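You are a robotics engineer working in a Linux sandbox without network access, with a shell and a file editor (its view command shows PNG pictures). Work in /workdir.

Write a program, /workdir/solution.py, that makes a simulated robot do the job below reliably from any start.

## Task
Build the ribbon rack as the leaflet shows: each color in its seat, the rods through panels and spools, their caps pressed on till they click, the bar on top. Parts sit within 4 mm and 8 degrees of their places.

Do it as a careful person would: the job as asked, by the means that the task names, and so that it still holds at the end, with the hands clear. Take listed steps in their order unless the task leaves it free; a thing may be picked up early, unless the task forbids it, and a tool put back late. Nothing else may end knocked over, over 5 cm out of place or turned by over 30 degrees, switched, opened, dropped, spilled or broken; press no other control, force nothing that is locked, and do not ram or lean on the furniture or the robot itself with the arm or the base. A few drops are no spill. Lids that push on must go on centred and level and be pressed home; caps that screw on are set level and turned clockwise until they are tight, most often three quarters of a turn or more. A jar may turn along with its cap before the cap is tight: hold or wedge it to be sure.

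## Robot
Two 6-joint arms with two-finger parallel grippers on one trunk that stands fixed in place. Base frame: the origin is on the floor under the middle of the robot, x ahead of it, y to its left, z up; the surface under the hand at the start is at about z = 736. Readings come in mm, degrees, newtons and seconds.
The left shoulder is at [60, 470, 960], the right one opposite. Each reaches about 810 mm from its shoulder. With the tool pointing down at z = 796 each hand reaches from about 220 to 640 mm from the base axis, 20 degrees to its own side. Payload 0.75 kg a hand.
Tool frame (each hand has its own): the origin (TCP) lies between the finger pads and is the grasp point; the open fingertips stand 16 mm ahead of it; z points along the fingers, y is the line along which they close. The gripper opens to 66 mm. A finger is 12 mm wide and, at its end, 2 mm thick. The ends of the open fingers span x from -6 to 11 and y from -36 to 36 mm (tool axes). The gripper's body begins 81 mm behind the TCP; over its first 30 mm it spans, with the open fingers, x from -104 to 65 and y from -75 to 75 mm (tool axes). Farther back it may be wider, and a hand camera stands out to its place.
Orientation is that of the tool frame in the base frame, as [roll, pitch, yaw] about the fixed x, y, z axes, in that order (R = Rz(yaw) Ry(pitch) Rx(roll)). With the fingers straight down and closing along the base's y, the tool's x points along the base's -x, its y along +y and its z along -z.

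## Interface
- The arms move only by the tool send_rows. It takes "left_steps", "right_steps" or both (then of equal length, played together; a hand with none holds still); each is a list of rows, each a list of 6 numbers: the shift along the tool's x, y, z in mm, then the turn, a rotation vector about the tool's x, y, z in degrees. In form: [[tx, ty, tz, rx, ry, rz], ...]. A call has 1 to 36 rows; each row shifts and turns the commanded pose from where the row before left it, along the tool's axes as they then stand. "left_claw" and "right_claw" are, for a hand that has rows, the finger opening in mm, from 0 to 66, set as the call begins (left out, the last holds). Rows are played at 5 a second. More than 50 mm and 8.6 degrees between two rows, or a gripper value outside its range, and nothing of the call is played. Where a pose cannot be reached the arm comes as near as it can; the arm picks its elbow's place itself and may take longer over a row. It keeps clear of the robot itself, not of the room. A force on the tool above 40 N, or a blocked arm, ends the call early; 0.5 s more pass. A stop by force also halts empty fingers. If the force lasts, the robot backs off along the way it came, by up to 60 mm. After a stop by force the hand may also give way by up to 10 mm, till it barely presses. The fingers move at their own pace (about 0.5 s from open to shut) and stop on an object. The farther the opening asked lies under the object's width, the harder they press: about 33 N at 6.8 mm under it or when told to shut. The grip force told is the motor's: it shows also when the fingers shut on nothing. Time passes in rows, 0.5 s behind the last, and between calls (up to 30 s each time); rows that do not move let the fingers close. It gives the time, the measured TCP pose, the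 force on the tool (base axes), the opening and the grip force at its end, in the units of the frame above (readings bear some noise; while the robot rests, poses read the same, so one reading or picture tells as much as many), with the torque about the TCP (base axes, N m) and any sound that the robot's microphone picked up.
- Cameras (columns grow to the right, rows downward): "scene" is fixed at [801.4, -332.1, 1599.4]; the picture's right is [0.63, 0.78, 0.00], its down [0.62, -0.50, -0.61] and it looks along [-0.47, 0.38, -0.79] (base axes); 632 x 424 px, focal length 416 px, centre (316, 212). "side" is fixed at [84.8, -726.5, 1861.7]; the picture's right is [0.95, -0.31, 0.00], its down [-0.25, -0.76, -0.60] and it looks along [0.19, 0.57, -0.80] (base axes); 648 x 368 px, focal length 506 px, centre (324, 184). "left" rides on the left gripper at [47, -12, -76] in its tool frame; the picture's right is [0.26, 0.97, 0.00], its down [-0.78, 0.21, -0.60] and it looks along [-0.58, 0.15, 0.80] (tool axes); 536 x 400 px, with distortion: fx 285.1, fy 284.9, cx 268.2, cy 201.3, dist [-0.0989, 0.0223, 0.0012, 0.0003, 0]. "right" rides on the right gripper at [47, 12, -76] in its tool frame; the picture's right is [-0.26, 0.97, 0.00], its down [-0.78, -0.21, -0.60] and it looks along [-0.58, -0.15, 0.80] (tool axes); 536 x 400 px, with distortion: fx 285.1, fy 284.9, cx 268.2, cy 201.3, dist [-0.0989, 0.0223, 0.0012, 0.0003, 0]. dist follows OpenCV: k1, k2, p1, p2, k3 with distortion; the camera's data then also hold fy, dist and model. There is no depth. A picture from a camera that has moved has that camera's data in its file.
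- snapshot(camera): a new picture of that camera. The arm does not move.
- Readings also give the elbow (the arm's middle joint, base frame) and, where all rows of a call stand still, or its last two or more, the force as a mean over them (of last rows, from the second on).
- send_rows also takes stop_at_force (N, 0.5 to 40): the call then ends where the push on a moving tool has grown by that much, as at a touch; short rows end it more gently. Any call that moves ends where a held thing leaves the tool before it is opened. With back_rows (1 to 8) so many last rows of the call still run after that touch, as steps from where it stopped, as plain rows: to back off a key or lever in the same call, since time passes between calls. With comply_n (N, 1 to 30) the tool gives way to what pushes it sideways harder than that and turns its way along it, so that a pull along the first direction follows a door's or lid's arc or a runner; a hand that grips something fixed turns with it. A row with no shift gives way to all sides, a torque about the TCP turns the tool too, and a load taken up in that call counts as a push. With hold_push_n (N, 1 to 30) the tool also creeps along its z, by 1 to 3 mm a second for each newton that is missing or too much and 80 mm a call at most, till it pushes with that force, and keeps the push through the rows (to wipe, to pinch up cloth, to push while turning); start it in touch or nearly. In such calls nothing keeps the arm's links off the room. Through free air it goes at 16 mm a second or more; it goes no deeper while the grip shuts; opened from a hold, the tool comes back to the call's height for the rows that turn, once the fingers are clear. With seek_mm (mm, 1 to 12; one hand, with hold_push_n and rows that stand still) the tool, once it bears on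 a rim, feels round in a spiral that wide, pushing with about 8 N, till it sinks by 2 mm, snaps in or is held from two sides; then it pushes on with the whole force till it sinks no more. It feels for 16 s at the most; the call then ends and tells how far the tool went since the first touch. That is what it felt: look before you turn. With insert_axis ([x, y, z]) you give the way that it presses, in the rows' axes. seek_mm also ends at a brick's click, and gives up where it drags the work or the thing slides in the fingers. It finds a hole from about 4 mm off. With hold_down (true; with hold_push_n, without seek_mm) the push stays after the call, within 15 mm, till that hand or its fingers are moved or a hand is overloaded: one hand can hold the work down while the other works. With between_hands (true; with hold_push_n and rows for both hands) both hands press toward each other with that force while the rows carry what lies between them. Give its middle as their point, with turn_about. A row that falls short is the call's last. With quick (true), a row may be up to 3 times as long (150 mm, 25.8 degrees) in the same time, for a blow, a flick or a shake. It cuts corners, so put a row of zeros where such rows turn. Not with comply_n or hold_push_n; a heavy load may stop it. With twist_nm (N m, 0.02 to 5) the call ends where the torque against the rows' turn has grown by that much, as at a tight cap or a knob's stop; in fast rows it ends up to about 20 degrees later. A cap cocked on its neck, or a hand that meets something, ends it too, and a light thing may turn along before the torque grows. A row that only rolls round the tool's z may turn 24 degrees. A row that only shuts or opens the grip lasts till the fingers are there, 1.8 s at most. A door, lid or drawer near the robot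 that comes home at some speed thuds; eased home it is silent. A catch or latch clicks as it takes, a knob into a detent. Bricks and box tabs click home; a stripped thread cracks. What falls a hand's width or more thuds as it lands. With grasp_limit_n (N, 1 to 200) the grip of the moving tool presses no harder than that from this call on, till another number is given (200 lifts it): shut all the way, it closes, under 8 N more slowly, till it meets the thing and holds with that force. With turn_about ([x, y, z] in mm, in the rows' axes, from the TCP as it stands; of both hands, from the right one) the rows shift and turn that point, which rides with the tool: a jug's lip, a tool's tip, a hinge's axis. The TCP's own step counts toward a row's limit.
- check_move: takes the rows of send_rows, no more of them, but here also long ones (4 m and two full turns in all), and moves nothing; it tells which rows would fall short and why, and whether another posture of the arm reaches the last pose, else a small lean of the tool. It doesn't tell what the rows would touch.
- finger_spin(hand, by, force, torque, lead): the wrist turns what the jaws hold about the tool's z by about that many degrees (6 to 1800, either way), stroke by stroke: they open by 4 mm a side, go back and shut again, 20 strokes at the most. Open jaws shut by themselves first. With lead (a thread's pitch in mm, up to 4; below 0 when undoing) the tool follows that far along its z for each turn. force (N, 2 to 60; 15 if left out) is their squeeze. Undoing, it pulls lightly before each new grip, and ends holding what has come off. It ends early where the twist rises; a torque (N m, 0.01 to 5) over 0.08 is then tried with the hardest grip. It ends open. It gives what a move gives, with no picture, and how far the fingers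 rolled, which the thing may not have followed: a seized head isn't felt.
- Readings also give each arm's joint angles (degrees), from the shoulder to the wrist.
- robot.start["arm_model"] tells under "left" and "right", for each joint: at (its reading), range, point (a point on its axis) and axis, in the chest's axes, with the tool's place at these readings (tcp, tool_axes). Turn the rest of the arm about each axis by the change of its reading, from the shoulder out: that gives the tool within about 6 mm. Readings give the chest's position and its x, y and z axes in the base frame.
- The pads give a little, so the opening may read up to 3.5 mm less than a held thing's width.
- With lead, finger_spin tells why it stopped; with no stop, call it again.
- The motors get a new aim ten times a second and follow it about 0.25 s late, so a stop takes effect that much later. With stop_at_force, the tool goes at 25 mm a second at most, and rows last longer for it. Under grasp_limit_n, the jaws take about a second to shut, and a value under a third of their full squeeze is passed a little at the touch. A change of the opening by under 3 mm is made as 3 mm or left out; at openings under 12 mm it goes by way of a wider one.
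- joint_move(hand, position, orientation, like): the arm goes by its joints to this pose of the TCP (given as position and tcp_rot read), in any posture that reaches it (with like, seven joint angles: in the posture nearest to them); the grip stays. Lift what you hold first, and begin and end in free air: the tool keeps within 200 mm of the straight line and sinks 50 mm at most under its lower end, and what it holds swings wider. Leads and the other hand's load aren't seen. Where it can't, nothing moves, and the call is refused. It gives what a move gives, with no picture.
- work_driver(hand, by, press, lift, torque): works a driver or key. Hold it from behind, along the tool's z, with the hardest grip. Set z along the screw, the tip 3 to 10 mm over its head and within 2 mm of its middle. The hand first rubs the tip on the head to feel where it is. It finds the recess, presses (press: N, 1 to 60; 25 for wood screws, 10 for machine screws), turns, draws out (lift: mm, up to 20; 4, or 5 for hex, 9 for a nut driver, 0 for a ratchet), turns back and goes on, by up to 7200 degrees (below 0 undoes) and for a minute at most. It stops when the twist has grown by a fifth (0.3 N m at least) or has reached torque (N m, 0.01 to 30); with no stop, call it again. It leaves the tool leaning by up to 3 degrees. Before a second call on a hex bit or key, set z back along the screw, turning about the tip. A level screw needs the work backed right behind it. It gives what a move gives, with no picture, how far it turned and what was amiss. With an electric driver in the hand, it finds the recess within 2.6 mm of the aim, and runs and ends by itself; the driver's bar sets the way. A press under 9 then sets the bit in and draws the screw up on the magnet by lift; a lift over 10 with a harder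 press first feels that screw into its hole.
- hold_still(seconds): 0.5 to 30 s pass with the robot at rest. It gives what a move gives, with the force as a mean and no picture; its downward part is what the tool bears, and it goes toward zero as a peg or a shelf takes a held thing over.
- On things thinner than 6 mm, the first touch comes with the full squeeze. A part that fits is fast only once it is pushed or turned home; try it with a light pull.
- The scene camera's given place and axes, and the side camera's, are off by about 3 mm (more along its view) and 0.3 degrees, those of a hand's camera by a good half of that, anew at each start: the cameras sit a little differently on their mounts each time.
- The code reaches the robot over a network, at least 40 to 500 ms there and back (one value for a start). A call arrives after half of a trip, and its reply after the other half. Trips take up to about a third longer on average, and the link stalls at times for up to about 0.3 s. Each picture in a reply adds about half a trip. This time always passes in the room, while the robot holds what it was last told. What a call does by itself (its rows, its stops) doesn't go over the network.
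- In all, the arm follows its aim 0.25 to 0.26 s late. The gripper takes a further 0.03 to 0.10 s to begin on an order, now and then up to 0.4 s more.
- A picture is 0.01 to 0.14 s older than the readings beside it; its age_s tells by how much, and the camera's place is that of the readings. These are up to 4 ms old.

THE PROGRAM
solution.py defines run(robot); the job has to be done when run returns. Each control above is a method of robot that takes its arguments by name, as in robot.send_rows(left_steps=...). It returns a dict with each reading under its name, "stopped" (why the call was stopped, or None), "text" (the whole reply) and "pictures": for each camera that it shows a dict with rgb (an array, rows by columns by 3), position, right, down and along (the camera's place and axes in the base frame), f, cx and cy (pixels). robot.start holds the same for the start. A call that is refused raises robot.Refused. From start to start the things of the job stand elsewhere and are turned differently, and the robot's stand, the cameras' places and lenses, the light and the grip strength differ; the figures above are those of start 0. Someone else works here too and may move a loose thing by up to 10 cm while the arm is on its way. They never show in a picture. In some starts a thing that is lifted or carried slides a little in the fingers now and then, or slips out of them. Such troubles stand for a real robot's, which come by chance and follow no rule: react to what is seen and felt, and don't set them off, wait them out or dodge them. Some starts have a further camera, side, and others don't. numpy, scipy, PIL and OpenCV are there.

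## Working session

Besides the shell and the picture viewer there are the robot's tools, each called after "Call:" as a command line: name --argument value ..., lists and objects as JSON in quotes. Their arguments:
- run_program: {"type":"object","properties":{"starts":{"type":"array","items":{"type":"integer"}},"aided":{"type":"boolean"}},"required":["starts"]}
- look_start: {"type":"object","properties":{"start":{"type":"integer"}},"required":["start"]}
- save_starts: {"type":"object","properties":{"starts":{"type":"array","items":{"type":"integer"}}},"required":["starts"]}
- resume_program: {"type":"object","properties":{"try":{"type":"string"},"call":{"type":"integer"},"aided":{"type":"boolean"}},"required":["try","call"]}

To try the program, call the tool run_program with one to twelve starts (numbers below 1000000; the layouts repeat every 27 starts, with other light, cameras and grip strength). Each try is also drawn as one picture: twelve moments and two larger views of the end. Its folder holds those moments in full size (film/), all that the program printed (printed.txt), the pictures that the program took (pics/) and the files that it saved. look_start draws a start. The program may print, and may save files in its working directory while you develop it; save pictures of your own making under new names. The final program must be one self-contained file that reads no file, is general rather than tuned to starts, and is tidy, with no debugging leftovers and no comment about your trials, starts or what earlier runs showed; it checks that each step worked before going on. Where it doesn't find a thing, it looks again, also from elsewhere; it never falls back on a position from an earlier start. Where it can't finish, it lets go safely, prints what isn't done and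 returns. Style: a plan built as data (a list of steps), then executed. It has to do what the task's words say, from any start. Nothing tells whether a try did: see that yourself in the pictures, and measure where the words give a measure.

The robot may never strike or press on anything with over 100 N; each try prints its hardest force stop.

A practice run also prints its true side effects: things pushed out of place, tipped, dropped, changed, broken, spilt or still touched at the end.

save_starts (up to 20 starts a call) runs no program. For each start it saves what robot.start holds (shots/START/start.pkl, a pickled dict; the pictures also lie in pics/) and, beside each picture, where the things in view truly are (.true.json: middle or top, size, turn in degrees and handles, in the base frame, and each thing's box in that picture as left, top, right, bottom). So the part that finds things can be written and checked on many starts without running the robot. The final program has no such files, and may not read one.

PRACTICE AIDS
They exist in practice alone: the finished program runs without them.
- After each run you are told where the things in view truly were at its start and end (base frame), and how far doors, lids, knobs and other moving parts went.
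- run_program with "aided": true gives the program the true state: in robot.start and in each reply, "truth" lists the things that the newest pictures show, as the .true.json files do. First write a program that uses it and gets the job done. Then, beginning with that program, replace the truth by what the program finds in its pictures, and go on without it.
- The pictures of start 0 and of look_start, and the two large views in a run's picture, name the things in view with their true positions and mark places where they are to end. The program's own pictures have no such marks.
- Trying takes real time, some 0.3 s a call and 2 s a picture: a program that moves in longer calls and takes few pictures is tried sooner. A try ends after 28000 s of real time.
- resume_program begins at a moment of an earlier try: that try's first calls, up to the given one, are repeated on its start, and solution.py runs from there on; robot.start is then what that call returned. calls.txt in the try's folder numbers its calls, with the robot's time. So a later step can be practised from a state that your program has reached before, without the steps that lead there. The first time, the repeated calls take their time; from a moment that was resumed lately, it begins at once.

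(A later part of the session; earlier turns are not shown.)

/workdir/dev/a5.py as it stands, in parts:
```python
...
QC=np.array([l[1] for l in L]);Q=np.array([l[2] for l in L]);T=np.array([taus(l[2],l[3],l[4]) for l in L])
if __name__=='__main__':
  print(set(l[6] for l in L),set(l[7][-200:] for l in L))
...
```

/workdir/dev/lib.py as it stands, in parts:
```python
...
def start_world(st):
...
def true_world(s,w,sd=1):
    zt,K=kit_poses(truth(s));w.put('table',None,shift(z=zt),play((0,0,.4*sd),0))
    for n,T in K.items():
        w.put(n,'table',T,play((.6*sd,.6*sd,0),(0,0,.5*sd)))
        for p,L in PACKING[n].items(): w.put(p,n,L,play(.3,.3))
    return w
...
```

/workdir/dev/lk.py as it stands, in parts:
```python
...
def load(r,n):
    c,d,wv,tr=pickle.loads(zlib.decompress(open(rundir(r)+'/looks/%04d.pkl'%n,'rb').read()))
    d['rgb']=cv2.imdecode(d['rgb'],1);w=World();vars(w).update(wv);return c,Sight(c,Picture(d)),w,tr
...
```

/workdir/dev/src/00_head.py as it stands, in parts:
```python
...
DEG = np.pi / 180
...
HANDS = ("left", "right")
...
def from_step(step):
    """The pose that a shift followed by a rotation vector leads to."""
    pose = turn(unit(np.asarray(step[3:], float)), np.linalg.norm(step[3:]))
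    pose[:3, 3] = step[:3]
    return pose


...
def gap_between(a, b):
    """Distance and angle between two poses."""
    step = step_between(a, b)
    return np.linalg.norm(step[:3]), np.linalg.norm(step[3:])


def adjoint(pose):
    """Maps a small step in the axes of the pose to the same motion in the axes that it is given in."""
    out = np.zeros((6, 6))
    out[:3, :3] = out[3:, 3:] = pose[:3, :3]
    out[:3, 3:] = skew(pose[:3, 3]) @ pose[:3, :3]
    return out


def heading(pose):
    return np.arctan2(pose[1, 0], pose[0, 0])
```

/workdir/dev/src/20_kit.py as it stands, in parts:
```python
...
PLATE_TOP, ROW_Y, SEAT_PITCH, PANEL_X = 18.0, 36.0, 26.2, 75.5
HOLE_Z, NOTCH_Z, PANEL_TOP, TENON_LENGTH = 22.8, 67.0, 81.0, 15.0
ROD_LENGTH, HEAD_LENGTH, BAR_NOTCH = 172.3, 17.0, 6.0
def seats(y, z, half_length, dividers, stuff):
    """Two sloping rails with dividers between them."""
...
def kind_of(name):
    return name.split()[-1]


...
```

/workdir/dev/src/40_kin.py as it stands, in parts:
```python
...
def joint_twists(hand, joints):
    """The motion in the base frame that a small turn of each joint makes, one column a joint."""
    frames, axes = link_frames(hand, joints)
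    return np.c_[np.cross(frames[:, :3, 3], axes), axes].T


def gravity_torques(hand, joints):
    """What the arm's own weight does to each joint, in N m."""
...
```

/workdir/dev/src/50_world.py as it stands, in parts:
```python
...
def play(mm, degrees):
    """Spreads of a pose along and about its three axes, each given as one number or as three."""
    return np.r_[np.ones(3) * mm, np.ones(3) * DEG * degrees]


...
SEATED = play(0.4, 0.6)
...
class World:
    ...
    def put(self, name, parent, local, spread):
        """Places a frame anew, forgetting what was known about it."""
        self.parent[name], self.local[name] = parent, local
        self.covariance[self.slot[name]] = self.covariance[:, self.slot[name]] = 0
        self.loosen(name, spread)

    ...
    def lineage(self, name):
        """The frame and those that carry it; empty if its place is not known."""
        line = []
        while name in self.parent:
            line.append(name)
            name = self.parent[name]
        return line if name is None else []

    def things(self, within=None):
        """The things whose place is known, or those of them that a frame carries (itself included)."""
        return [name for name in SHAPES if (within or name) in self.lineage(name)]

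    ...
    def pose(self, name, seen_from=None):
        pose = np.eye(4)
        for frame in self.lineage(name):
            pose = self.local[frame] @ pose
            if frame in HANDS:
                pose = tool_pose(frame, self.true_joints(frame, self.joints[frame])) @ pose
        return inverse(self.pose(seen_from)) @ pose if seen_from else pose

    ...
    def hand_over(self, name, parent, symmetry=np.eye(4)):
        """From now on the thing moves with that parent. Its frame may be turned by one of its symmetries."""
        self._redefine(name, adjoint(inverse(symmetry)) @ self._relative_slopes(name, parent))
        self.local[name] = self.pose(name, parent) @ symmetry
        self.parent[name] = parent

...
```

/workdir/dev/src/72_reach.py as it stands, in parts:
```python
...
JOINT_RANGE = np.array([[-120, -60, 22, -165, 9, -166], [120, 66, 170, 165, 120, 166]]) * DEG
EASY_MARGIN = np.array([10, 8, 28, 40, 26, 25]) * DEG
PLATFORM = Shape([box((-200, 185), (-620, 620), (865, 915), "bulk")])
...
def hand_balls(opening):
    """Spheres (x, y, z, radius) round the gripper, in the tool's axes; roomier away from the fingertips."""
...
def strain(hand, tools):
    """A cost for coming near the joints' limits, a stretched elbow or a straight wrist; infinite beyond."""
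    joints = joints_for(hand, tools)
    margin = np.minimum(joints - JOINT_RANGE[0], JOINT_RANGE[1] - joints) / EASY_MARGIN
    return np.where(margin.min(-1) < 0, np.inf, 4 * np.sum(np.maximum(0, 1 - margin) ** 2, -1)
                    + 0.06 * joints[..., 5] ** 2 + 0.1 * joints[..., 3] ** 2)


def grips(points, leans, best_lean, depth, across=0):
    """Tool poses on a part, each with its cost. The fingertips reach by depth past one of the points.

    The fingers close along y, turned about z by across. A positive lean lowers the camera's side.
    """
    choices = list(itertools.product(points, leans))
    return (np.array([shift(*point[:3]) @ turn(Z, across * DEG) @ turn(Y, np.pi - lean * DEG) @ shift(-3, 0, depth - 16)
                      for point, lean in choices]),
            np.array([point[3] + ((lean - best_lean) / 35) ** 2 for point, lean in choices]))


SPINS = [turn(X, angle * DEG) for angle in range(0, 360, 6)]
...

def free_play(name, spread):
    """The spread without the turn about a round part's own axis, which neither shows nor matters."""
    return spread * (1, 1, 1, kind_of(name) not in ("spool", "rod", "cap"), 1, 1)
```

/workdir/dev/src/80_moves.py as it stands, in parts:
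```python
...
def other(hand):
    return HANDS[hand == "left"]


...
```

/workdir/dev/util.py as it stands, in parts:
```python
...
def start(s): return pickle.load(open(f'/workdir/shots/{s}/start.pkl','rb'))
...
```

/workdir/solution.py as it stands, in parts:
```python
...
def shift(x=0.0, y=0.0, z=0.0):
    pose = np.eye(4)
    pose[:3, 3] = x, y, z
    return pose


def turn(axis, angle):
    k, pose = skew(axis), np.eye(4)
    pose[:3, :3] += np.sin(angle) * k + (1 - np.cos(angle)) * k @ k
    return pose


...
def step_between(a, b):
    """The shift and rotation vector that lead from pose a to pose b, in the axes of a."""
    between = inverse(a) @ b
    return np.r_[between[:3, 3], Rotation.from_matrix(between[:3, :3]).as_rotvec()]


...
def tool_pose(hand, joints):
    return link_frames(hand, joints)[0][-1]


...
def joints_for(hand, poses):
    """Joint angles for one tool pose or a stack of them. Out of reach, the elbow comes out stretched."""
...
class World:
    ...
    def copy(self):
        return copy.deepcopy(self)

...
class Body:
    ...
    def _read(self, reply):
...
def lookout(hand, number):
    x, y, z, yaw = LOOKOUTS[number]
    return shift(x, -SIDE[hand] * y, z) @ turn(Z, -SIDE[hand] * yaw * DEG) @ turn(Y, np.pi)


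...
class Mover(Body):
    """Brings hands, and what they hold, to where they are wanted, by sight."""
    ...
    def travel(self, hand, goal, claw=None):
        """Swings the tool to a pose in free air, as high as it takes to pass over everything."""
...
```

```bash
cd /workdir/dev; cat > a6.py <<'EOF'
from lib import *
import pickle
L=pickle.load(open('/workdir/runs/016_start23/L.pkl','rb'))
hand='left'
for tag in ('rot','rdown'):
  print(tag)
  for l in L:
    if l[0]==tag: print(l[2]/DEG,l[9],l[1]/DEG)
print([ (l[1]/DEG)[2].round(3) for l in L if l[0] in('trans','down')])
EOF
python a6.py; head -c 1500 ../runs/016_start23/calls.txt; ls ../runs/016_start23
```

```text
rot
[ 46.84  37.81  74.77   6.11  48.58 -16.9 ] [ 440.2   41.3  857.  -179.9   19.6  119.6] [ 46.75  37.04  75.04   6.19  47.87 -16.59]
[ 46.81  37.82  74.86   6.3   48.27 -17.  ] [ 440.5   40.8  856.8 -179.8   19.8  119.7] [ 46.74  37.05  75.03   6.19  47.87 -16.6 ]
[ 46.64  37.78  75.08   6.01  48.29 -16.9 ] [441.5  43.3 855.8 180.   19.5 119.7] [ 46.75  37.04  75.04   6.19  47.87 -16.6 ]
[ 46.63  37.78  75.03   6.21  48.33 -16.9 ] [ 441.3   42.9  856.1 -179.9   19.6  119.8] [ 46.75  37.05  75.04   6.19  47.86 -16.59]
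[ 46.65  37.81  74.93   6.21  48.55 -17.  ] [ 440.9   42.9  856.1 -179.8   19.4  119.8] [ 46.74  37.04  75.04   6.19  47.87 -16.6 ]
[ 46.63  37.79  74.87   6.21  48.58 -16.9 ] [ 441.2   42.8  856.7 -179.8   19.5  119.9] [ 46.74  37.04  75.05   6.19  47.87 -16.6 ]
[ 46.64  37.81  74.88   6.01  48.68 -16.8 ] [ 441.2   43.4  856.3 -180.    19.3  119.8] [ 46.75  37.04  75.05   6.19  47.86 -16.59]
[ 46.65  37.81  74.57   6.01  48.87 -16.8 ] [ 441.8   42.6  857.9 -179.9   19.5  119.9] [ 46.75  37.05  75.02   6.19  47.88 -16.59]
[ 46.63  37.79  74.78   6.21  48.59 -16.7 ] [ 441.5   42.5  857.2 -179.8   19.6  120. ] [ 46.75  37.05  75.02   6.19  47.89 -16.59]
[ 46.65  37.79  74.87   6.11  48.58 -16.6 ] [ 441.3   42.9  856.7 -179.8   19.5  120.1] [ 46.75  37.05  75.02   6.19  47.88 -16.59]
[ 46.66  37.93  74.9    6.32  48.29 -17.1 ] [ 441.2   42.1  855.4 -179.8   19.6  119.7] [ 46.75  37.04  75.03   6.19  47.88 -16.59]
[ 46.64  37.89  75.19   6.51  48.3  -17.2 ] [ 440.    43.   854.1 -179.6   19.4  119.8] [ 46.75  37.06  75.02   6.19  47.88 -16.6 ]
[ 46.67  37.94  75.59   6.12  47.58 -16.8 ] [ 440.7   43.5  852.  -179.9   19.5  120. ] [ 46.75  37.05  75.03   6.19  47.88 -16.59]
[ 46.64  37.92  74.53   6.11  48.92 -16.9 ] [ 441.6   42.6  857.  -179.9   19.4  119.7] [ 46.75  37.04  75.03   6.19  47.88 -16.59]
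[ 46.65  37.92  75.06   6.41  48.37 -17.2 ] [ 440.4   42.8  854.5 -179.7   19.4  119.7] [ 46.74  37.05  75.03   6.19  47.88 -16.6 ]
[ 46.65  37.91  74.81   6.41  48.61 -17.1 ] [ 440.7   42.3  855.9 -179.6   19.5  119.8] [ 46.75  37.04  75.03   6.19  47.88 -16.59]
rdown
[ 46.65  37.9   74.81   6.31  48.61 -17.2 ] [ 440.9   42.5  855.9 -179.8   19.4  119.6] [ 46.75  37.05  75.03   6.19  47.87 -16.59]
[ 46.63  37.9   75.3    6.31  48.   -17.1 ] [ 440.8   43.2  853.7 -179.8   19.5  119.8] [ 46.74  37.05  75.03   6.19  47.87 -16.6 ]
[ 46.65  37.89  74.9    6.31  48.6  -17.1 ] [ 440.6   42.8  855.5 -179.8   19.4  119.7] [ 46.75  37.04  75.04   6.19  47.87 -16.6 ]
[ 46.66  37.9   74.65   5.92  48.76 -16.6 ] [ 441.8   42.9  856.6 -179.9   19.3  120. ] [ 46.75  37.05  75.04   6.19  47.87 -16.59]
[ 46.64  37.88  75.22   6.01  48.22 -16.9 ] [441.   43.8 854.1 180.   19.4 119.8] [ 46.74  37.04  75.04   6.19  47.87 -16.6 ]
[ 46.65  37.9   74.79   6.41  48.49 -17.1 ] [ 441.1   42.   856.2 -179.7   19.6  119.8] [ 46.74  37.03  75.05   6.19  47.87 -16.6 ]
[ 46.63  37.89  75.19   6.31  48.2  -17.1 ] [ 440.7   43.2  854.2 -179.8   19.5  119.7] [ 46.75  37.04  75.05   6.19  47.86 -16.59]
[ 46.65  37.87  74.86   6.31  48.48 -16.9 ] [ 441.1   42.4  856.1 -179.7   19.6  120. ] [ 46.74  37.05  75.01   6.19  47.89 -16.6 ]
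[ 46.64  37.89  75.16   5.91  48.28 -16.8 ] [441.2  43.9 854.2 180.   19.3 119.8] [ 46.75  37.06  75.01   6.19  47.88 -16.59]
[ 46.65  37.89  75.     5.91  48.41 -16.9 ] [441.4  43.5 855.  179.9  19.4 119.7] [ 46.75  37.05  75.02   6.19  47.88 -16.59]
[ 46.64  37.9   74.78   6.11  48.59 -16.6 ] [ 441.5   42.8  856.1 -179.8   19.4  120.1] [ 46.75  37.04  75.03   6.19  47.88 -16.59]
[ 46.64  37.91  74.86   6.31  48.57 -17.1 ] [ 440.9   42.7  855.6 -179.7   19.4  119.8] [ 46.75  37.05  75.02   6.19  47.88 -16.6 ]
[ 46.67  37.92  75.04   6.12  48.46 -16.9 ] [ 440.6   43.3  854.5 -179.8   19.3  119.8] [ 46.75  37.05  75.03   6.19  47.88 -16.59]
[ 46.64  37.95  75.41   6.41  48.09 -17.3 ] [ 439.8   43.6  852.5 -179.7   19.3  119.7] [ 46.75  37.05  75.03   6.19  47.87 -16.59]
[ 46.64  37.95  74.94   5.91  48.51 -16.6 ] [441.4  43.7 854.6 180.   19.3 120. ] [ 46.74  37.05  75.03   6.19  47.88 -16.6 ]
[ 46.67  37.94  75.34   6.02  48.15 -16.8 ] [ 440.4   44.   852.8 -179.9   19.2  119.9] [ 46.75  37.04  75.03   6.19  47.88 -16.59]
[np.float64(75.033), np.float64(75.033), np.float64(75.033), np.float64(75.033), np.float64(75.033), np.float64(75.033), np.float64(75.033), np.float64(75.033), np.float64(75.033), np.float64(75.033), np.float64(75.033), np.float64(75.033), np.float64(75.033), np.float64(75.033), np.float64(75.033), np.float64(75.033), np.float64(75.033), np.float64(75.033), np.float64(75.033), np.float64(75.033), np.float64(75.033), np.float64(75.033), np.float64(75.033), np.float64(75.033), np.float64(75.033), np.float64(75.033), np.float64(75.033), np.float64(75.033), np.float64(75.033), np.float64(75.033), np.float64(75.033), np.float64(75.033)]
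1 0.9 s joint_move
2 3.7 s send_rows
3 4.5 s joint_move
4 7.7 s send_rows
5 10.2 s send_rows
6 12.6 s send_rows
7 15.0 s send_rows
8 17.4 s send_rows
9 19.9 s send_rows
10 22.3 s send_rows
11 24.7 s send_rows
12 27.2 s send_rows
13 29.6 s send_rows
14 32.0 s send_rows
15 34.4 s send_rows
16 36.8 s send_rows
17 39.2 s send_rows
18 41.6 s send_rows
19 44.0 s send_rows
20 46.4 s send_rows
21 48.9 s send_rows
22 51.3 s send_rows
23 53.7 s send_rows
24 56.1 s send_rows
25 58.5 s send_rows
26 60.9 s send_rows
27 63.4 s send_rows
28 65.8 s send_rows
29 68.2 s send_rows
30 70.6 s send_rows
31 73.0 s send_rows
32 75.4 s send_rows
33 77.9 s send_rows
34 80.3 s send_rows
35 82.7 s send_rows
36 85.2 s send_rows
37 86.2 s send_rows
38 88.2 s send_rows
39 89.2 s send_rows
40 91.2 s send_rows
41 92.2 s send_rows
42 94.2 s send_rows
43 95.2 s send_rows
44 97.2 s send_rows
45 98.2 s send_rows
46 100.3 s send_rows
47 101.3 s send_rows
48 103.3 s send_rows
49 104.3 s send_rows
50 106.3 s send_rows
51 107.3 s send_rows
52 109.3 s send_rows
53 110.3 s send_rows
54 112.4 s send_rows
55 113.4 s send_rows
56 115.4 s send_rows
57 116.4 s send_rows
58 118.4 s send_rows
59 119.4 s send_rows
60 121.5 s send_rows
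61 122.5 s send_rows
62 124.5 s send_rows
63 125.5 s send_rows
64 127.5 s send_rows
65 128.5 s send_rows
66 130.5 s send_rows
67 131.5 s send_rows
68 133.5 s send_rows
69 134.6 s send_rows
70 136.6 s send_rows
71 137.6 s send_rows
72 139.6 s send_rows
73 140.6 s send_rows
74 142.6 s send_rows
75L.pkl
calls.txt
film
film.png
pics
printed.txt
solution.py
```

```bash
cd /workdir/dev; cat > x6.py <<'EOF'

import pickle,time,os
def note(*a): pass
def run(robot):
    b=Mover(robot); hand='left'; w=b.world; D=b.drives[hand]; L=[]
    def log(tag):
        r=b.reply; L.append((tag,joints_for(hand,D.command),w.joints[hand].copy(),np.array(r[hand+'_ft_force']),np.array(r[hand+'_wrist_torque']),r['t'],r['stopped'],time.time(),np.array(r[hand+'_joint angles']),np.r_[r[hand+'_position'],r[hand+'_tcp_rot']]))
    def go(poses,tag,z=0,about=None,**k):
        rows=[]; C=shift(*about) if about else np.eye(4)
        if about: k['turn_about']=about
        for P in poses:
            s=step_between(D.command@C,P@C); rows.append(np.r_[s[:3],s[3:]/DEG].tolist()); D.command=P
        b._read(robot.send_rows(left_steps=rows+[[0.]*6]*z,**k)); log(tag)
    b.travel('right',lookout('right',0))
    P=shift(440,40,900)@turn(Z,-60*DEG)@turn(Y,np.pi-20*DEG)
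    b.travel(hand,P); qa=joints_for(hand,D.command)
    path=lambda H:[tool_pose(hand,qa+np.array([.05,-.1,.08,.05,-.07,.06])*h*DEG) for h in H]
    H=[12,25,18,12,7,3,1.5,0]
    V=[('base',H,{}),('big',[12,25,18,12,6,0],{}),('tiny',H[:-1]+[.5,.4,.3,.2,.1,0],{}),('zero',H,dict(z=4)),('quick',H,dict(quick=True)),('about',H,dict(about=[0,0,-200.])),
       ('comply',H,dict(comply_n=30)),('stop',H,dict(stop_at_force=40)),('twist',H,dict(twist_nm=5)),('sub',H[:-1]+[.06,.04,.02,0],{}),('slow',[12,25,18,12,8,6,5,4,3,2,1,0],{}),('back',H+[-2,0],{})]
    k=int(os.getcwd().split('start')[-1])//27
    for tag,Hs,kw in V[k::4]:
        for i in range(14): go(path(Hs),tag,**kw)
    pickle.dump(L,open('L.pkl','wb'))
EOF
cat src/*.py x6.py > ../solution.py
```

```text
(no output)
```

Call:
run_program --starts '[23,50,77,104]' --aided true

```text
start 23: the program ran to its end; ended at 101 s after 46 calls; force stops 0; side effects: none; picture: runs/017_start23/film.png
truly, at the start (base frame, mm): oak rack base middle [427.0, -42.0, 755.0], turned 94.0 degrees; red ribbon spool middle [363.0, 159.0, 768.0], turned -164.0 degrees; orange ribbon spool middle [304.0, -292.0, 768.0], turned -178.0 degrees; yellow ribbon spool middle [334.0, 259.0, 768.0], turned -164.0 degrees; green ribbon spool middle [300.0, -188.0, 768.0], turned -178.0 degrees; blue ribbon spool middle [308.0, -396.0, 768.0], turned -178.0 degrees; purple ribbon spool middle [378.0, 109.0, 768.0], turned -164.0 degrees; pink ribbon spool middle [306.0, -344.0, 768.0], turned -178.0 degrees; teal ribbon spool middle [320.0, 309.0, 768.0], turned -164.0 degrees; brown ribbon spool middle [302.0, -240.0, 768.0], turned -178.0 degrees; black ribbon spool middle [349.0, 209.0, 768.0], turned -164.0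 degrees; white end panel middle [426.0, -231.0, 791.0], turned -77.0 degrees; white end panel middle [437.0, -280.0, 791.0], turned -77.0 degrees; wooden rod middle [481.0, 252.0, 759.0], turned 177.0 degrees; wooden rod middle [533.0, 250.0, 759.0], turned 177.0 degrees; oak tie bar middle [591.0, -12.0, 748.0], turned 97.0 degrees
truly, at the end (base frame, mm): oak rack base middle [427.0, -42.0, 755.0], turned 94.0 degrees; red ribbon spool middle [363.0, 159.0, 768.0], turned -164.0 degrees; orange ribbon spool middle [304.0, -292.0, 768.0], turned -178.0 degrees; yellow ribbon spool middle [334.0, 259.0, 768.0], turned -164.0 degrees; green ribbon spool middle [300.0, -188.0, 768.0], turned -178.0 degrees; blue ribbon spool middle [308.0, -396.0, 768.0], turned -178.0 degrees; purple ribbon spool middle [378.0, 109.0, 768.0], turned -164.0 degrees; pink ribbon spool middle [306.0, -344.0, 768.0], turned -178.0 degrees; teal ribbon spool middle [320.0, 309.0, 768.0], turned -164.0 degrees; brown ribbon spool middle [302.0, -240.0, 768.0], turned -178.0 degrees; black ribbon spool middle [349.0, 209.0, 768.0], turned -164.0 degrees; white end panel middle [426.0, -231.0, 791.0], turned -77.0 degrees; white end panel middle [437.0, -280.0, 791.0], turned -77.0 degrees; wooden rod middle [481.0, 252.0, 759.0], turned 177.0 degrees; wooden rod middle [533.0, 250.0, 759.0], turned 177.0 degrees; oak tie bar middle [591.0, -12.0, 748.0], turned 97.0 degrees

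start 50: the program ran to its end; ended at 108 s after 46 calls; force stops 0; side effects: none; picture: runs/017_start50/film.png
truly, at the start (base frame, mm): oak rack base middle [427.0, -42.0, 758.0], turned 94.0 degrees; red ribbon spool middle [363.0, 159.0, 771.0], turned -164.0 degrees; orange ribbon spool middle [304.0, -292.0, 771.0], turned -178.0 degrees; yellow ribbon spool middle [334.0, 259.0, 771.0], turned -164.0 degrees; green ribbon spool middle [300.0, -188.0, 771.0], turned -178.0 degrees; blue ribbon spool middle [308.0, -396.0, 771.0], turned -178.0 degrees; purple ribbon spool middle [378.0, 109.0, 771.0], turned -164.0 degrees; pink ribbon spool middle [306.0, -344.0, 771.0], turned -178.0 degrees; teal ribbon spool middle [320.0, 309.0, 771.0], turned -164.0 degrees; brown ribbon spool middle [302.0, -240.0, 771.0], turned -178.0 degrees; black ribbon spool middle [349.0, 209.0, 771.0], turned -164.0 degrees; white end panel middle [426.0, -231.0, 794.0], turned -77.0 degrees; white end panel middle [437.0, -280.0, 794.0], turned -77.0 degrees; wooden rod middle [481.0, 252.0, 762.0], turned 177.0 degrees; wooden rod middle [533.0, 250.0, 762.0], turned 177.0 degrees; oak tie bar middle [591.0, -12.0, 751.0], turned 97.0 degrees
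truly, at the end (base frame, mm): oak rack base middle [427.0, -42.0, 758.0], turned 94.0 degrees; red ribbon spool middle [363.0, 159.0, 771.0], turned -164.0 degrees; orange ribbon spool middle [304.0, -292.0, 771.0], turned -178.0 degrees; yellow ribbon spool middle [334.0, 259.0, 771.0], turned -164.0 degrees; green ribbon spool middle [300.0, -188.0, 771.0], turned -178.0 degrees; blue ribbon spool middle [308.0, -396.0, 771.0], turned -178.0 degrees; purple ribbon spool middle [378.0, 109.0, 771.0], turned -164.0 degrees; pink ribbon spool middle [306.0, -344.0, 771.0], turned -178.0 degrees; teal ribbon spool middle [320.0, 309.0, 771.0], turned -164.0 degrees; brown ribbon spool middle [302.0, -240.0, 771.0], turned -178.0 degrees; black ribbon spool middle [349.0, 209.0, 771.0], turned -164.0 degrees; white end panel middle [426.0, -231.0, 794.0], turned -77.0 degrees; white end panel middle [437.0, -280.0, 794.0], turned -77.0 degrees; wooden rod middle [481.0, 252.0, 762.0], turned 177.0 degrees; wooden rod middle [533.0, 250.0, 762.0], turned 177.0 degrees; oak tie bar middle [591.0, -12.0, 751.0], turned 97.0 degrees

start 77: the program ran to its end; ended at 126 s after 46 calls; force stops 0; side effects: none; picture: runs/017_start77/film.png
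truly, at the start (base frame, mm): oak rack base middle [427.0, -42.0, 747.0], turned 94.0 degrees; red ribbon spool middle [363.0, 159.0, 760.0], turned -164.0 degrees; orange ribbon spool middle [304.0, -292.0, 760.0], turned -178.0 degrees; yellow ribbon spool middle [334.0, 259.0, 760.0], turned -164.0 degrees; green ribbon spool middle [300.0, -188.0, 760.0], turned -178.0 degrees; blue ribbon spool middle [308.0, -396.0, 760.0], turned -178.0 degrees; purple ribbon spool middle [378.0, 109.0, 760.0], turned -164.0 degrees; pink ribbon spool middle [306.0, -344.0, 760.0], turned -178.0 degrees; teal ribbon spool middle [320.0, 309.0, 760.0], turned -164.0 degrees; brown ribbon spool middle [302.0, -240.0, 760.0], turned -178.0 degrees; black ribbon spool middle [349.0, 209.0, 760.0], turned -164.0 degrees; white end panel middle [426.0, -231.0, 783.0], turned -77.0 degrees; white end panel middle [437.0, -280.0, 783.0], turned -77.0 degrees; wooden rod middle [481.0, 252.0, 751.0], turned 177.0 degrees; wooden rod middle [533.0, 250.0, 751.0], turned 177.0 degrees; oak tie bar middle [591.0, -12.0, 740.0], turned 97.0 degrees
truly, at the end (base frame, mm): oak rack base middle [427.0, -42.0, 747.0], turned 94.0 degrees; red ribbon spool middle [363.0, 159.0, 760.0], turned -164.0 degrees; orange ribbon spool middle [304.0, -292.0, 760.0], turned -178.0 degrees; yellow ribbon spool middle [334.0, 259.0, 760.0], turned -164.0 degrees; green ribbon spool middle [300.0, -188.0, 760.0], turned -178.0 degrees; blue ribbon spool middle [308.0, -396.0, 760.0], turned -178.0 degrees; purple ribbon spool middle [378.0, 109.0, 760.0], turned -164.0 degrees; pink ribbon spool middle [306.0, -344.0, 760.0], turned -178.0 degrees; teal ribbon spool middle [320.0, 309.0, 760.0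], turned -164.0 degrees; brown ribbon spool middle [302.0, -240.0, 760.0], turned -178.0 degrees; black ribbon spool middle [349.0, 209.0, 760.0], turned -164.0 degrees; white end panel middle [426.0, -231.0, 783.0], turned -77.0 degrees; white end panel middle [437.0, -280.0, 783.0], turned -77.0 degrees; wooden rod middle [481.0, 252.0, 751.0], turned 177.0 degrees; wooden rod middle [533.0, 250.0, 751.0], turned 177.0 degrees; oak tie bar middle [591.0, -12.0, 740.0], turned 97.0 degrees

start 104: the program ran to its end; ended at 123 s after 46 calls; force stops 0; side effects: none; picture: runs/017_start104/film.png
truly, at the start (base frame, mm): oak rack base middle [427.0, -42.0, 748.0], turned 94.0 degrees; red ribbon spool middle [363.0, 159.0, 761.0], turned -164.0 degrees; orange ribbon spool middle [304.0, -292.0, 761.0], turned -178.0 degrees; yellow ribbon spool middle [334.0, 259.0, 761.0], turned -164.0 degrees; green ribbon spool middle [300.0, -188.0, 761.0], turned -178.0 degrees; blue ribbon spool middle [308.0, -396.0, 761.0], turned -178.0 degrees; purple ribbon spool middle [378.0, 109.0, 761.0], turned -164.0 degrees; pink ribbon spool middle [306.0, -344.0, 761.0], turned -178.0 degrees; teal ribbon spool middle [320.0, 309.0, 761.0], turned -164.0 degrees; brown ribbon spool middle [302.0, -240.0, 761.0], turned -178.0 degrees; black ribbon spool middle [349.0, 209.0, 761.0], turned -164.0 degrees; white end panel middle [426.0, -231.0, 784.0], turned -77.0 degrees; white end panel middle [438.0, -280.0, 784.0], turned -77.0 degrees; wooden rod middle [481.0, 253.0, 752.0], turned 177.0 degrees; wooden rod middle [533.0, 250.0, 752.0], turned 177.0 degrees; oak tie bar middle [591.0, -12.0, 741.0], turned 97.0 degrees
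truly, at the end (base frame, mm): oak rack base middle [427.0, -42.0, 748.0], turned 94.0 degrees; red ribbon spool middle [363.0, 159.0, 761.0], turned -164.0 degrees; orange ribbon spool middle [304.0, -292.0, 761.0], turned -178.0 degrees; yellow ribbon spool middle [334.0, 259.0, 761.0], turned -164.0 degrees; green ribbon spool middle [300.0, -188.0, 761.0], turned -178.0 degrees; blue ribbon spool middle [308.0, -396.0, 761.0], turned -178.0 degrees; purple ribbon spool middle [378.0, 109.0, 761.0], turned -164.0 degrees; pink ribbon spool middle [306.0, -344.0, 761.0], turned -178.0 degrees; teal ribbon spool middle [320.0, 309.0, 761.0], turned -164.0 degrees; brown ribbon spool middle [302.0, -240.0, 761.0], turned -178.0 degrees; black ribbon spool middle [349.0, 209.0, 761.0], turned -164.0 degrees; white end panel middle [426.0, -231.0, 784.0], turned -77.0 degrees; white end panel middle [438.0, -280.0, 784.0], turned -77.0 degrees; wooden rod middle [481.0, 253.0, 752.0], turned 177.0 degrees; wooden rod middle [533.0, 250.0, 752.0], turned 177.0 degrees; oak tie bar middle [591.0, -12.0, 741.0], turned 97.0 degrees
```

```bash
cd /workdir/dev; cat > a6.py <<'EOF'
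from lib import *
import pickle
hand='left'
for f in sorted(glob.glob('/workdir/runs/017*/L.pkl')):
  L=pickle.load(open(f,'rb'));print(f,time.ctime(L[0][7]),time.ctime(L[-1][7]))
  for tag in dict.fromkeys(l[0] for l in L):
    S=[l for l in L if l[0]==tag];Q=np.array([l[2] for l in S]);P=np.array([step_between(tool_pose(hand,Q[0]),tool_pose(hand,q)) for q in Q])/play(1,1)
    I=[i for i,l in enumerate(L) if l[0]==tag and i]
    print('%-7s'%tag,'sd q',Q.std(0)/DEG,'sd tool',P.std(0),'lag',(np.array([l[1] for l in S])-Q).mean(0)/DEG,'real',np.mean([L[i][7]-L[i-1][7] for i in I]).round(2),'sim',np.mean([L[i][5]-L[i-1][5] for i in I]).round(2))
EOF
python a6.py
```

```text
/workdir/runs/017_start104/L.pkl Sun Jan  3 23:03:08 2027 Sun Jan  3 23:04:42 2027
zero    sd q [0.05 0.14 0.19 0.19 0.16 0.19] sd tool [0.28 0.41 0.53 0.15 0.1  0.13] lag [-0.34 -0.59 -1.   -0.05 -0.04 -0.24] real 2.34 sim 2.97
stop    sd q [0.05 0.13 0.17 0.12 0.15 0.19] sd tool [0.35 0.4  0.59 0.1  0.08 0.12] lag [-0.41 -0.78 -0.9   0.   -0.07 -0.42] real 2.41 sim 2.69
back    sd q [0.05 0.11 0.16 0.14 0.17 0.2 ] sd tool [0.27 0.36 0.58 0.1  0.1  0.14] lag [-0.33 -1.24 -0.37  0.17 -0.48 -0.55] real 2.1 sim 2.56
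/workdir/runs/017_start23/L.pkl Sun Jan  3 23:03:03 2027 Sun Jan  3 23:04:15 2027
base    sd q [0.11 0.11 0.25 0.16 0.27 0.19] sd tool [0.56 0.93 0.51 0.12 0.13 0.11] lag [-0.52 -0.43 -1.3   0.04  0.24 -0.36] real 1.75 sim 2.22
quick   sd q [0.12 0.11 0.17 0.14 0.19 0.16] sd tool [0.47 1.18 0.92 0.1  0.12 0.07] lag [-0.84 -0.45 -1.49  0.13  0.5  -0.68] real 1.79 sim 2.22
twist   sd q [0.11 0.16 0.24 0.17 0.2  0.19] sd tool [0.5  0.88 0.69 0.11 0.14 0.1 ] lag [-1.2  -0.48 -1.68  0.23  0.7  -1.01] real 1.72 sim 2.21
/workdir/runs/017_start50/L.pkl Sun Jan  3 23:03:07 2027 Sun Jan  3 23:04:25 2027
big     sd q [0.07 0.14 0.22 0.11 0.28 0.2 ] sd tool [0.41 0.43 1.03 0.08 0.12 0.13] lag [-0.35 -0.67 -1.1  -0.07  0.3  -0.15] real 1.48 sim 1.93
about   sd q [0.05 0.05 0.13 0.17 0.13 0.15] sd tool [0.59 0.56 0.45 0.12 0.12 0.15] lag [-0.48 -0.87 -0.83 -0.09  0.25 -0.33] real 1.9 sim 2.32
sub     sd q [0.15 0.1  0.13 0.15 0.15 0.24] sd tool [0.33 1.2  0.74 0.11 0.09 0.08] lag [-0.66 -0.89 -0.81 -0.07  0.33 -0.4 ] real 2.27 sim 2.92
/workdir/runs/017_start77/L.pkl Sun Jan  3 23:03:07 2027 Sun Jan  3 23:04:41 2027
tiny    sd q [0.05 0.24 0.26 0.19 0.13 0.14] sd tool [0.52 0.42 1.19 0.13 0.09 0.12] lag [-0.34 -0.84 -0.83 -0.28  0.2  -0.12] real 2.44 sim 3.22
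comply  sd q [0.08 0.1  0.18 0.13 0.18 0.18] sd tool [0.22 0.81 0.52 0.09 0.1  0.11] lag [-0.48 -1.3  -0.54 -0.43  0.29 -0.35] real 1.93 sim 2.24
slow    sd q [0.08 0.15 0.31 0.22 0.24 0.13] sd tool [0.6  0.9  0.31 0.15 0.12 0.13] lag [-0.73 -1.09 -1.04 -0.44  0.56 -0.53] real 2.49 sim 3.04
```

```bash
cd /workdir/dev; cat t_plan.py; cat > src/70_drive.py <<'EOF'
# ---------------------------------------------------------------------------------------------------
# Driving the soft joints

GIVE = np.array([0.25, 0.22, 0.25, 1.4, 0.55, 5.0]) * DEG  # per N m
SAG = np.array([0, 0.17, 0.15, 1.4, 0.85, 0]) * DEG  # per N m of the arm's own weight
FRICTION = np.array([0.3, 0.33, 0.47, 0.2, 0.25, 0.35]) * DEG  # lead that a joint needs to move
FRICTION_BY_LOAD = np.array([0, 0.06, 0, 0, 0, 0]) * DEG
LEAST_TURN = np.array([0.05, 0.04, 0.05, 0.1, 0.08, 0.15]) * DEG
AIM_SCATTER = play(0.4, 0.12)  # by which the robot misses a commanded pose, anew with each move
ROW_SHIFT, ROW_TURN, MOST_ROWS = 48.0, 8.3 * DEG, 36


class Drive:
    """Turns wanted joint readings into rows, and learns by how much a command has to lead each joint."""

    def __init__(self, hand, joints):
        self.hand = hand
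        self.leads = np.r_[np.zeros(6), FRICTION]  # leads to one side, and leads to the side that a joint moves to
        self.covariance = np.diag(np.repeat([0.2 * DEG, 0.12 * DEG], 6) ** 2)
        self.lose_track(joints)

    def _command_for(self, joints, torques=0.0):
        weight = gravity_torques(self.hand, joints)
        friction = self.leads[6:] + FRICTION_BY_LOAD * np.abs(weight)
        return tool_pose(self.hand, joints - SAG * weight + self.leads[:6] + self.way * friction + GIVE * torques)

    def lose_track(self, joints):
        """The robot has set the commanded pose itself, so it can only be guessed."""
        self.way, self.aim, self.turned_at = np.zeros(6), joints, joints
        self.command, self.exact = self._command_for(joints), False

    def rows(self, start, path, torques=0.0):
        """Rows along a path of joint readings. The first one only takes up the joints' friction."""
        torques = np.broadcast_to(torques, (len(path) + 1, 6))
        ahead = path[min(1, len(path) - 1)] - start
        self.way = np.where(np.abs(ahead) > LEAST_TURN, 0.75 * np.sign(ahead), 0.4 * np.sign(self.way))
        self.aim = self.turned_at = start
        rows = self._rows_to(self._command_for(start, torques[0]))
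        for joints, load in zip(path, torques[1:]):
            side = np.sign(joints - self.aim)
            way = np.where(np.abs(joints - self.aim) > LEAST_TURN, side, self.way)
            self.turned_at = np.where(way == self.way, self.turned_at, self.aim)
            self.way, self.aim = way, np.where(way == side, joints, self.aim)
            rows += self._rows_to(self._command_for(self.aim, load))
        return rows

    def _rows_to(self, pose):
        distance, angle = gap_between(self.command, pose)
        rows = []
        for left in range(int(max(distance / ROW_SHIFT, angle / ROW_TURN)) + 1, 0, -1):
            step = step_between(self.command, pose) / left
            rows.append(np.r_[step[:3].round(1), (step[3:] / DEG).round(2)].tolist())
            self.command = self.command @ from_step(rows[-1] * play(1, 1))
        return rows

    def learn(self, start, reached):
        """After a move through free air: corrects the leads by how far the driven joints fell short."""
        drift = min(1, 0.015 + np.linalg.norm(reached - start) / (60 * DEG))
        self.covariance += np.diag(np.repeat([0.15 * DEG, 0.05 * DEG], 6) ** 2) * drift
        root = np.linalg.pinv(joint_twists(self.hand, reached)) @ adjoint(tool_pose(self.hand, reached)) * AIM_SCATTER
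        scatter = np.sum(root ** 2, 1)
        sticking = 2 * scatter ** 2 / (scatter + (self.aim - self.turned_at) ** 2)
        noise = root @ root.T + np.diag(sticking + (0.04 * DEG) ** 2)
        driven = np.abs(self.way) == 1
        slopes = np.c_[np.eye(6), np.diag(self.way)][driven]
        spread = self.covariance @ slopes.T
        gain = spread @ np.linalg.inv(slopes @ spread + noise[np.ix_(driven, driven)])
        self.leads += gain @ (self.aim - reached)[driven]
        self.covariance -= gain @ spread.T


def paced(hand, waypoints, pace):
    """Joint angles along the waypoints, about pace mm apart, and closer together toward both ends."""
    poses = [tool_pose(hand, joints) for joints in waypoints]
    gaps = np.array([gap_between(a, b) for a, b in zip(poses, poses[1:])])
    marks = np.r_[0, np.cumsum(np.maximum(gaps[:, 0], 260 * gaps[:, 1]) / pace + 1e-9)]
    count = int(marks[-1] + min(2.5, marks[-1])) + 1
    strides = np.minimum(np.minimum(np.arange(1, count + 1) / 2, np.arange(count, 0, -1) ** 1.5 / 8), 1)
    at = np.cumsum(strides) * marks[-1] / strides.sum()
    return np.stack([np.interp(at, marks, angles) for angles in np.transpose(waypoints)], 1)


EOF
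```

```text
from lib import *
for s in range(27):
    for k in (0,27,54,81):
        try:
            w,S=start_world(start(s+k));true_world(s+k,w)
        except Exception: continue
        if len(w.things())==22: break
    b=Builder.__new__(Builder);b.world=w
    if w.pose('base')[1,0]>0: w.hand_over('base','table',turn(Z,np.pi))
    out=[];t=time.time()
    P=[(n,T,[(0,0,50)]) for _,n,T in PLAN[1:13]]+[(f'{o} rod',shift(-80.5,y,41),[(-190,0,0),(-190,0,40)]) for o,y in(('first',36),('second',-36))]+[(f'{o} cap',shift(90,y,41),[(50,0,0)]) for o,y in(('first',36),('second',-36))]+[('bar',shift(0,0,80),[(0,0,50)])]
    for n,T,off in P:
        if not w.lineage(n): out.append('?');continue
        c=b.choose(n,T,off);out.append('%s%4.1f'%(c.hand[0],c.cost));w.put(n,'base',T,SEATED)
    print('%2d'%s,w.pose('base')[:2,3].astype(int),int(heading(w.pose('base'))/DEG),' '.join(out))
```

```bash
cd /workdir/dev; python - <<'EOF'
import re
s=open('src/72_reach.py').read()
a=s.index('SPINS =');b=s.index('def free_play')
s=s[:a]+'''SPINS = np.array([turn(X, angle * DEG) for angle in range(0, 360, 8)])
ENDS = np.array([np.eye(4), turn(Z, np.pi)])

# Per kind of part: its width between the fingers, the opening to approach it with, its symmetries and grips.
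Handling = collections.namedtuple("Handling", "width opening symmetries grips grip_costs")
HANDLING = dict(
    spool=Handling(45, 64, (SPINS[:, None] @ ENDS).reshape(-1, 4, 4), *grips([(0, 0, 0, 0)], range(-54, 51, 8), -10, 8)),
    panel=Handling(10, 34, ENDS, *grips([(0, y, 52 - abs(y) / 3, abs(y) / 50) for y in (-30, 0, 30)],
                                        range(-64, 65, 8), 0, 12, across=90)),
    rod=Handling(22, 42, SPINS, *grips([(-10, 0, 0, 0)], range(18, 55, 4), 34, 7)),
    cap=Handling(21.6, 42, SPINS, *grips([(1.5, 0, 0, 0)], range(18, 55, 4), 34, 7, across=180)),
    bar=Handling(12, 36, ENDS, *grips([(x, 0, 11, (x / 55) ** 2) for x in (-80, -46, -23, 0, 23, 46, 80)],
                                      range(-64, 65, 8), 10, 6)))


'''+s[b:]
s=s.replace("EASY_MARGIN = np.array([10, 8, 28, 40, 26, 25]) * DEG","EASY_MARGIN = np.array([10, 8, 38, 40, 22, 25]) * DEG").replace("((lean - best_lean) / 35) ** 2","((lean - best_lean) / 55) ** 2")
open('src/72_reach.py','w').write(s)
EOF
cat > src/82_choose.py <<'EOF'
# ---------------------------------------------------------------------------------------------------
# Choosing hands and grips

# A pose in a parent's frame, the direction from which a part goes in there, and over what length it is guided.
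Place = collections.namedtuple("Place", "parent pose way entry")
Transfer = collections.namedtuple("Transfer", "cost hand grip symmetry place goal")
MOST_LEAN, RELAY_COST = 72 * DEG, 3.5


class Chooser(Mover):
    """Finds out which hand can bring a part to its place, and with which grip."""

    def hold_costs(self, hand, name, pose, way_out, opening):
        """For each symmetry and grip: the cost of holding a part at a pose, and of getting there with and without it."""
        handling = HANDLING[kind_of(name)]
        tools = pose @ handling.symmetries[:, None] @ handling.grips
        lean = np.arccos(np.clip(-tools[..., 2, 2], -1, 1))
        costs, upright = np.full(lean.shape, np.inf), lean < MOST_LEAN
        if upright.any():
            tools = tools[upright]
            passed = np.array([tools, tools @ shift(z=-30), tools @ shift(z=-65), shift(*way_out) @ tools])
            strains = strain(hand, passed)
            effort = (lean[upright] / (60 * DEG)) ** 2 + strains[0] + 0.4 * strains.max(0)
            for poses in passed:
                open_ = np.flatnonzero(np.isfinite(effort))
                room = self.room(hand, poses[open_], hand_balls(opening), (name, other(hand)))
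                effort[open_] += np.where(room > 0.5, (np.maximum(0, 5 - room) / 3) ** 2, np.inf)
            costs[upright] = effort
        return costs

    def costs_at(self, hand, name, place, opening):
        parent = self.world.pose(place.parent)
        return self.hold_costs(hand, name, parent @ place.pose, parent[:3, :3] @ place.way * (place.entry + 35), opening)

    def stopovers(self, name, seats):
        """Places where a part can be put down in order to be taken anew."""
        world, kind = self.world, kind_of(name)
        filled = [world.pose(part, "base") for part in world.things("base") if part not in ("base", name)]
        places = [seat for part, seat in seats.items() if kind_of(part) == kind and part != name and seat.way[2]
                  and all(gap_between(seat.pose, pose)[0] > 20 for pose in filled)]
        if kind == "panel":
            places += [Place("base", shift(x, 0, PLATE_TOP + TENON_LENGTH) @ turn(Z, np.pi / 2), Z, 0) for x in (-10, 0, 10)]
        return places

    def choose(self, name, seats):
        """The best transfer of a part to its seat; or to a stopover, if no one grip serves well for both ends."""
        handling, seat = HANDLING[kind_of(name)], seats[name]

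        def best(taking, putting, place):
            costs = {hand: taking[hand].min(0) + putting[hand].min(0) + handling.grip_costs for hand in HANDS}
            hand = min(HANDS, key=lambda hand: costs[hand].min())
            grip = costs[hand].argmin()
            return Transfer(costs[hand][grip], hand, handling.grips[grip],
                            handling.symmetries[taking[hand][:, grip].argmin()], place,
                            place.pose @ handling.symmetries[putting[hand][:, grip].argmin()])

        here = {hand: self.hold_costs(hand, name, self.world.pose(name), 50 * Z, handling.opening) for hand in HANDS}
        there = {hand: self.costs_at(hand, name, seat, handling.width + 10) for hand in HANDS}
        choice = best(here, there, seat)
        least = choice.cost - RELAY_COST
        for place in self.stopovers(name, seats) if least > 1.5 else ():
            between = {hand: self.costs_at(hand, name, place, handling.opening) for hand in HANDS}
            first, second = best(here, between, place), best(between, there, seat)
            if max(first.cost, second.cost) < least:
                choice, least = first, max(first.cost, second.cost)
        return choice


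def seat(x, y, z, way, entry):
    return Place("base", shift(x, y, z), way, entry)


BACK_ROW, FRONT_ROW = ("purple", "pink", "teal", "brown", "black"), ("red", "orange", "yellow", "green", "blue")
AXIS_Z = PLATE_TOP + HOLE_Z
SEATS = {
    **{f"{colour} spool": seat((number - 2) * SEAT_PITCH, y, PLATE_TOP + 23, Z, 13)
       for y, row in ((ROW_Y, BACK_ROW), (-ROW_Y, FRONT_ROW)) for number, colour in enumerate(row)},
    "first panel": seat(-PANEL_X, 0, PLATE_TOP, Z, TENON_LENGTH),
    "second panel": seat(PANEL_X, 0, PLATE_TOP, Z, TENON_LENGTH),
    "first rod": seat(-PANEL_X - 5, ROW_Y, AXIS_Z, -X, ROD_LENGTH),
    "second rod": seat(-PANEL_X - 5, -ROW_Y, AXIS_Z, -X, ROD_LENGTH),
    "first cap": seat(PANEL_X + 14.5, ROW_Y, AXIS_Z, X, 11),
    "second cap": seat(PANEL_X + 14.5, -ROW_Y, AXIS_Z, X, 11),
    "bar": seat(0, 0, PLATE_TOP + NOTCH_Z - BAR_NOTCH, Z, 20)}


EOF
cat > t_plan.py <<'EOF'
from lib import *
def setup(s):
    for k in (0,27,54,81):
        try:
            w,S=start_world(start(s+k));true_world(s+k,w)
        except Exception: continue
        if len(w.things())==22 or s>26: break
    b=Chooser.__new__(Chooser);b.world=w
    if w.pose('base')[1,0]>0: w.hand_over('base','table',turn(Z,np.pi))
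    return b,w
if __name__=='__main__':
 for s in map(int,sys.argv[1:]):
    b,w=setup(s)
    out=[];t=time.time()
    for n in SEATS:
        if not w.lineage(n): out.append('?');continue
        o=''
        for k in range(3):
            c=b.choose(n,SEATS);o+='%s%.0f'%(c.hand[0],c.cost)+('' if c.place is SEATS[n] or n[-5:]!='panel' else 'm' if c.place.entry else 'c');w.put(n,c.place.parent,c.place.pose,SEATED)
            if c.place is SEATS[n]: break
        out.append(('| ' if n[:5] in('first','bar') else '')+o)
    print('%2d'%s,w.pose('base')[:2,3].astype(int),int(heading(w.pose('base'))/DEG),' '.join(out),'%.0fs'%(time.time()-t))
EOF
export OMP_NUM_THREADS=1 OPENBLAS_NUM_THREADS=1; (python t_plan.py $(seq 0 13) > /tmp/a.txt 2>&1 & python t_plan.py $(seq 14 26) 28 30 > /tmp/b.txt 2>&1; wait); cat /tmp/a.txt /tmp/b.txt
```

```text
 0 [413  69] -98 l0 r2 l0 r1 l0 l0 r1 l0 r0 r0 | r1ml0 r0 | l2 l2 | r2 r2 | l4 1s
 1 [467  47] -80 l0 r5 l1 r2 l1 l0 r1 l0 r0 r0 | r3cl0 r1 | l2 l2 | linf r13 | l4 1s
 2 [515 -17] -85 l1 r3 l2 r1 l1r1 l0 r1 l1 r0 r0 | r2cl2 r0 | l1 l2 | r2 r2 | linf 1s
 3 [381 440] -81 l0 l0 linf l0 l0 l0 l0 l1 l0 l0 | l4 l1 | l2 l2 | linf linf | l0 1s
 4 [459  25] -63 l0 r4 l1 r2 l1 l0 r1 l0 r0 r0 | r1mr3 r0 | l2 l2 | r3 r2 | l4 1s
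 5 [462  98] -76 l0 r1l0 l0 l1 l0 l0 l2 l0 l0 r1 | linf r3 | l2 l2 | linf r2 | l1 1s
 6 [468 133] -72 l0 l1 l0 l0 l0 l0 l0 l0 l0 r2 | linf r3 | l2 l2 | linf r2 | l1 1s
 7 [439 207] -86 l0 l1 l0 l0 l0 l0 l0 l0 l0 l5 | l3cl0 linf | l2 l2 | r6 r2 | l1 1s
 8 [428 153] -81 l0 r1l0 l0 l2 l0 l0 r1l0 l0 l1 r1 | linf r4 | l2 l2 | r2 r2 | linf 2s
 9 [464  89] -80 l0 r1l0 l0 l2 l1 l0 r3 l0 l1 r1 | r9cl0 r2 | l2 l2 | linf r11 | linf 1s
10 [448  37] -85 l0 r2 l0 r1 l1 l0 r1 l0 r0 r0 | r2cl0 r0 | l2 l2 | r2 r2 | linf 1s
11 [506  61] -83 l0 r1l1 l1 l1 l1 l0 r3 l0 l0 r1 | r9cl1 r2 | l2 l2 | r7 r2 | l4 1s
12 [473  -7] -88 l0 r1 l1 r1 l0r0 l0 r1 l1 r0 r0 | r1cl1 r0 | l2 l2 | r2 r2 | linf 1s
13 [467  44] -71 l0 r0l0 l1 r2 l1 l0 r1 l0 r0 r0 | r4cl0 r1 | l2 l2 | r2 r2 | l4 1s
14 [452 121] -86 l0 l0 l0 l0 l0 l0 l0 l0 l0 r1 | r10cl0 r5 | l2 l2 | linf r9 | l2 1s
15 [470  35] -90 l0 r3 l1 l1 l1 l0 r1 l0 l0 r0 | r2cl1 r0 | l2 l2 | r2 r2 | l1 1s
16 [465 114] -167 l0 r4 l1 l1 l0 l0 l1 l0 l0 linf | linf r5 | linf linf | linf r4 | l3 1s
17 [454  90] -81 l0 r0l0 l0 l0 l1 l0 l1 l0 l0 r1 | r4cl0 r1 | l2 l2 | r4 r2 | l2 1s
18 [458  93] -81 l0 l1 l0 l0 l1 l0 l0 l0 l0 r1 | r4cl0 r1 | l2 l2 | r2 r2 | linf 1s
19 [520  26] -83 l1 r1l1 l1 r4 r3 l0 r2 l1 r1 r1 | r5cl2 r1 | l2 l2 | r2 r2 | r6 1s
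20 [424  30] -88 l0 r1 l0 r1 l1 l0 r1 l0 r0 r0 | r1cl0 r0 | l2 l2 | r2 r2 | linf 1s
21 [509  64] -81 l0 r1l1 l1 l3 l2 l0 r4 l0 l1 r1 | r21cl1 r2 | l2 l2 | linf r12 | l1 1s
22 [438  82] -82 l0 r0l0 l0 l1 l0 l0 r1 l0 l1 r1 | r2ml1 r1 | l2 l2 | r2 r2 | linf 1s
23 [427 -42] -86 l0 r1 l1 r0 l0r0 l0 r0 l1 r0 r0 | r4 r0 | l2 l2 | r2 r2 | linf 1s
24 [487 132] -93 l0 l1 l0 l0 l0 l0 l0 l0 l0 r2 | r10cl0 r13cl0 | l2 l2 | linf r3 | l0 1s
25 [440  20] -99 l0 r1 l1 r1 l1 l0 r1 l0 r0 r0 | r1cl1 r0 | l2 l2 | r2 r2 | linf 1s
26 [485 -38] -80 l1 r1 l2 r0 l0r1 l0 r0 l1 r0 r0 | r2cl1 r0 | l2 l2 | r2 r2 | linf 1s
28 [472 460] -80 l0 l0 l0 l0 l0 l0 l0 l0 l0 l0 | l0 l0 | l2 l2 | linf linf | l0 1s
30 [407 242] -81 l0 r8l0 l0 l1 l0 l0 l4 l0 l0 r8 | linf linf | l2 l2 | r13 r3 | l1 2s
```

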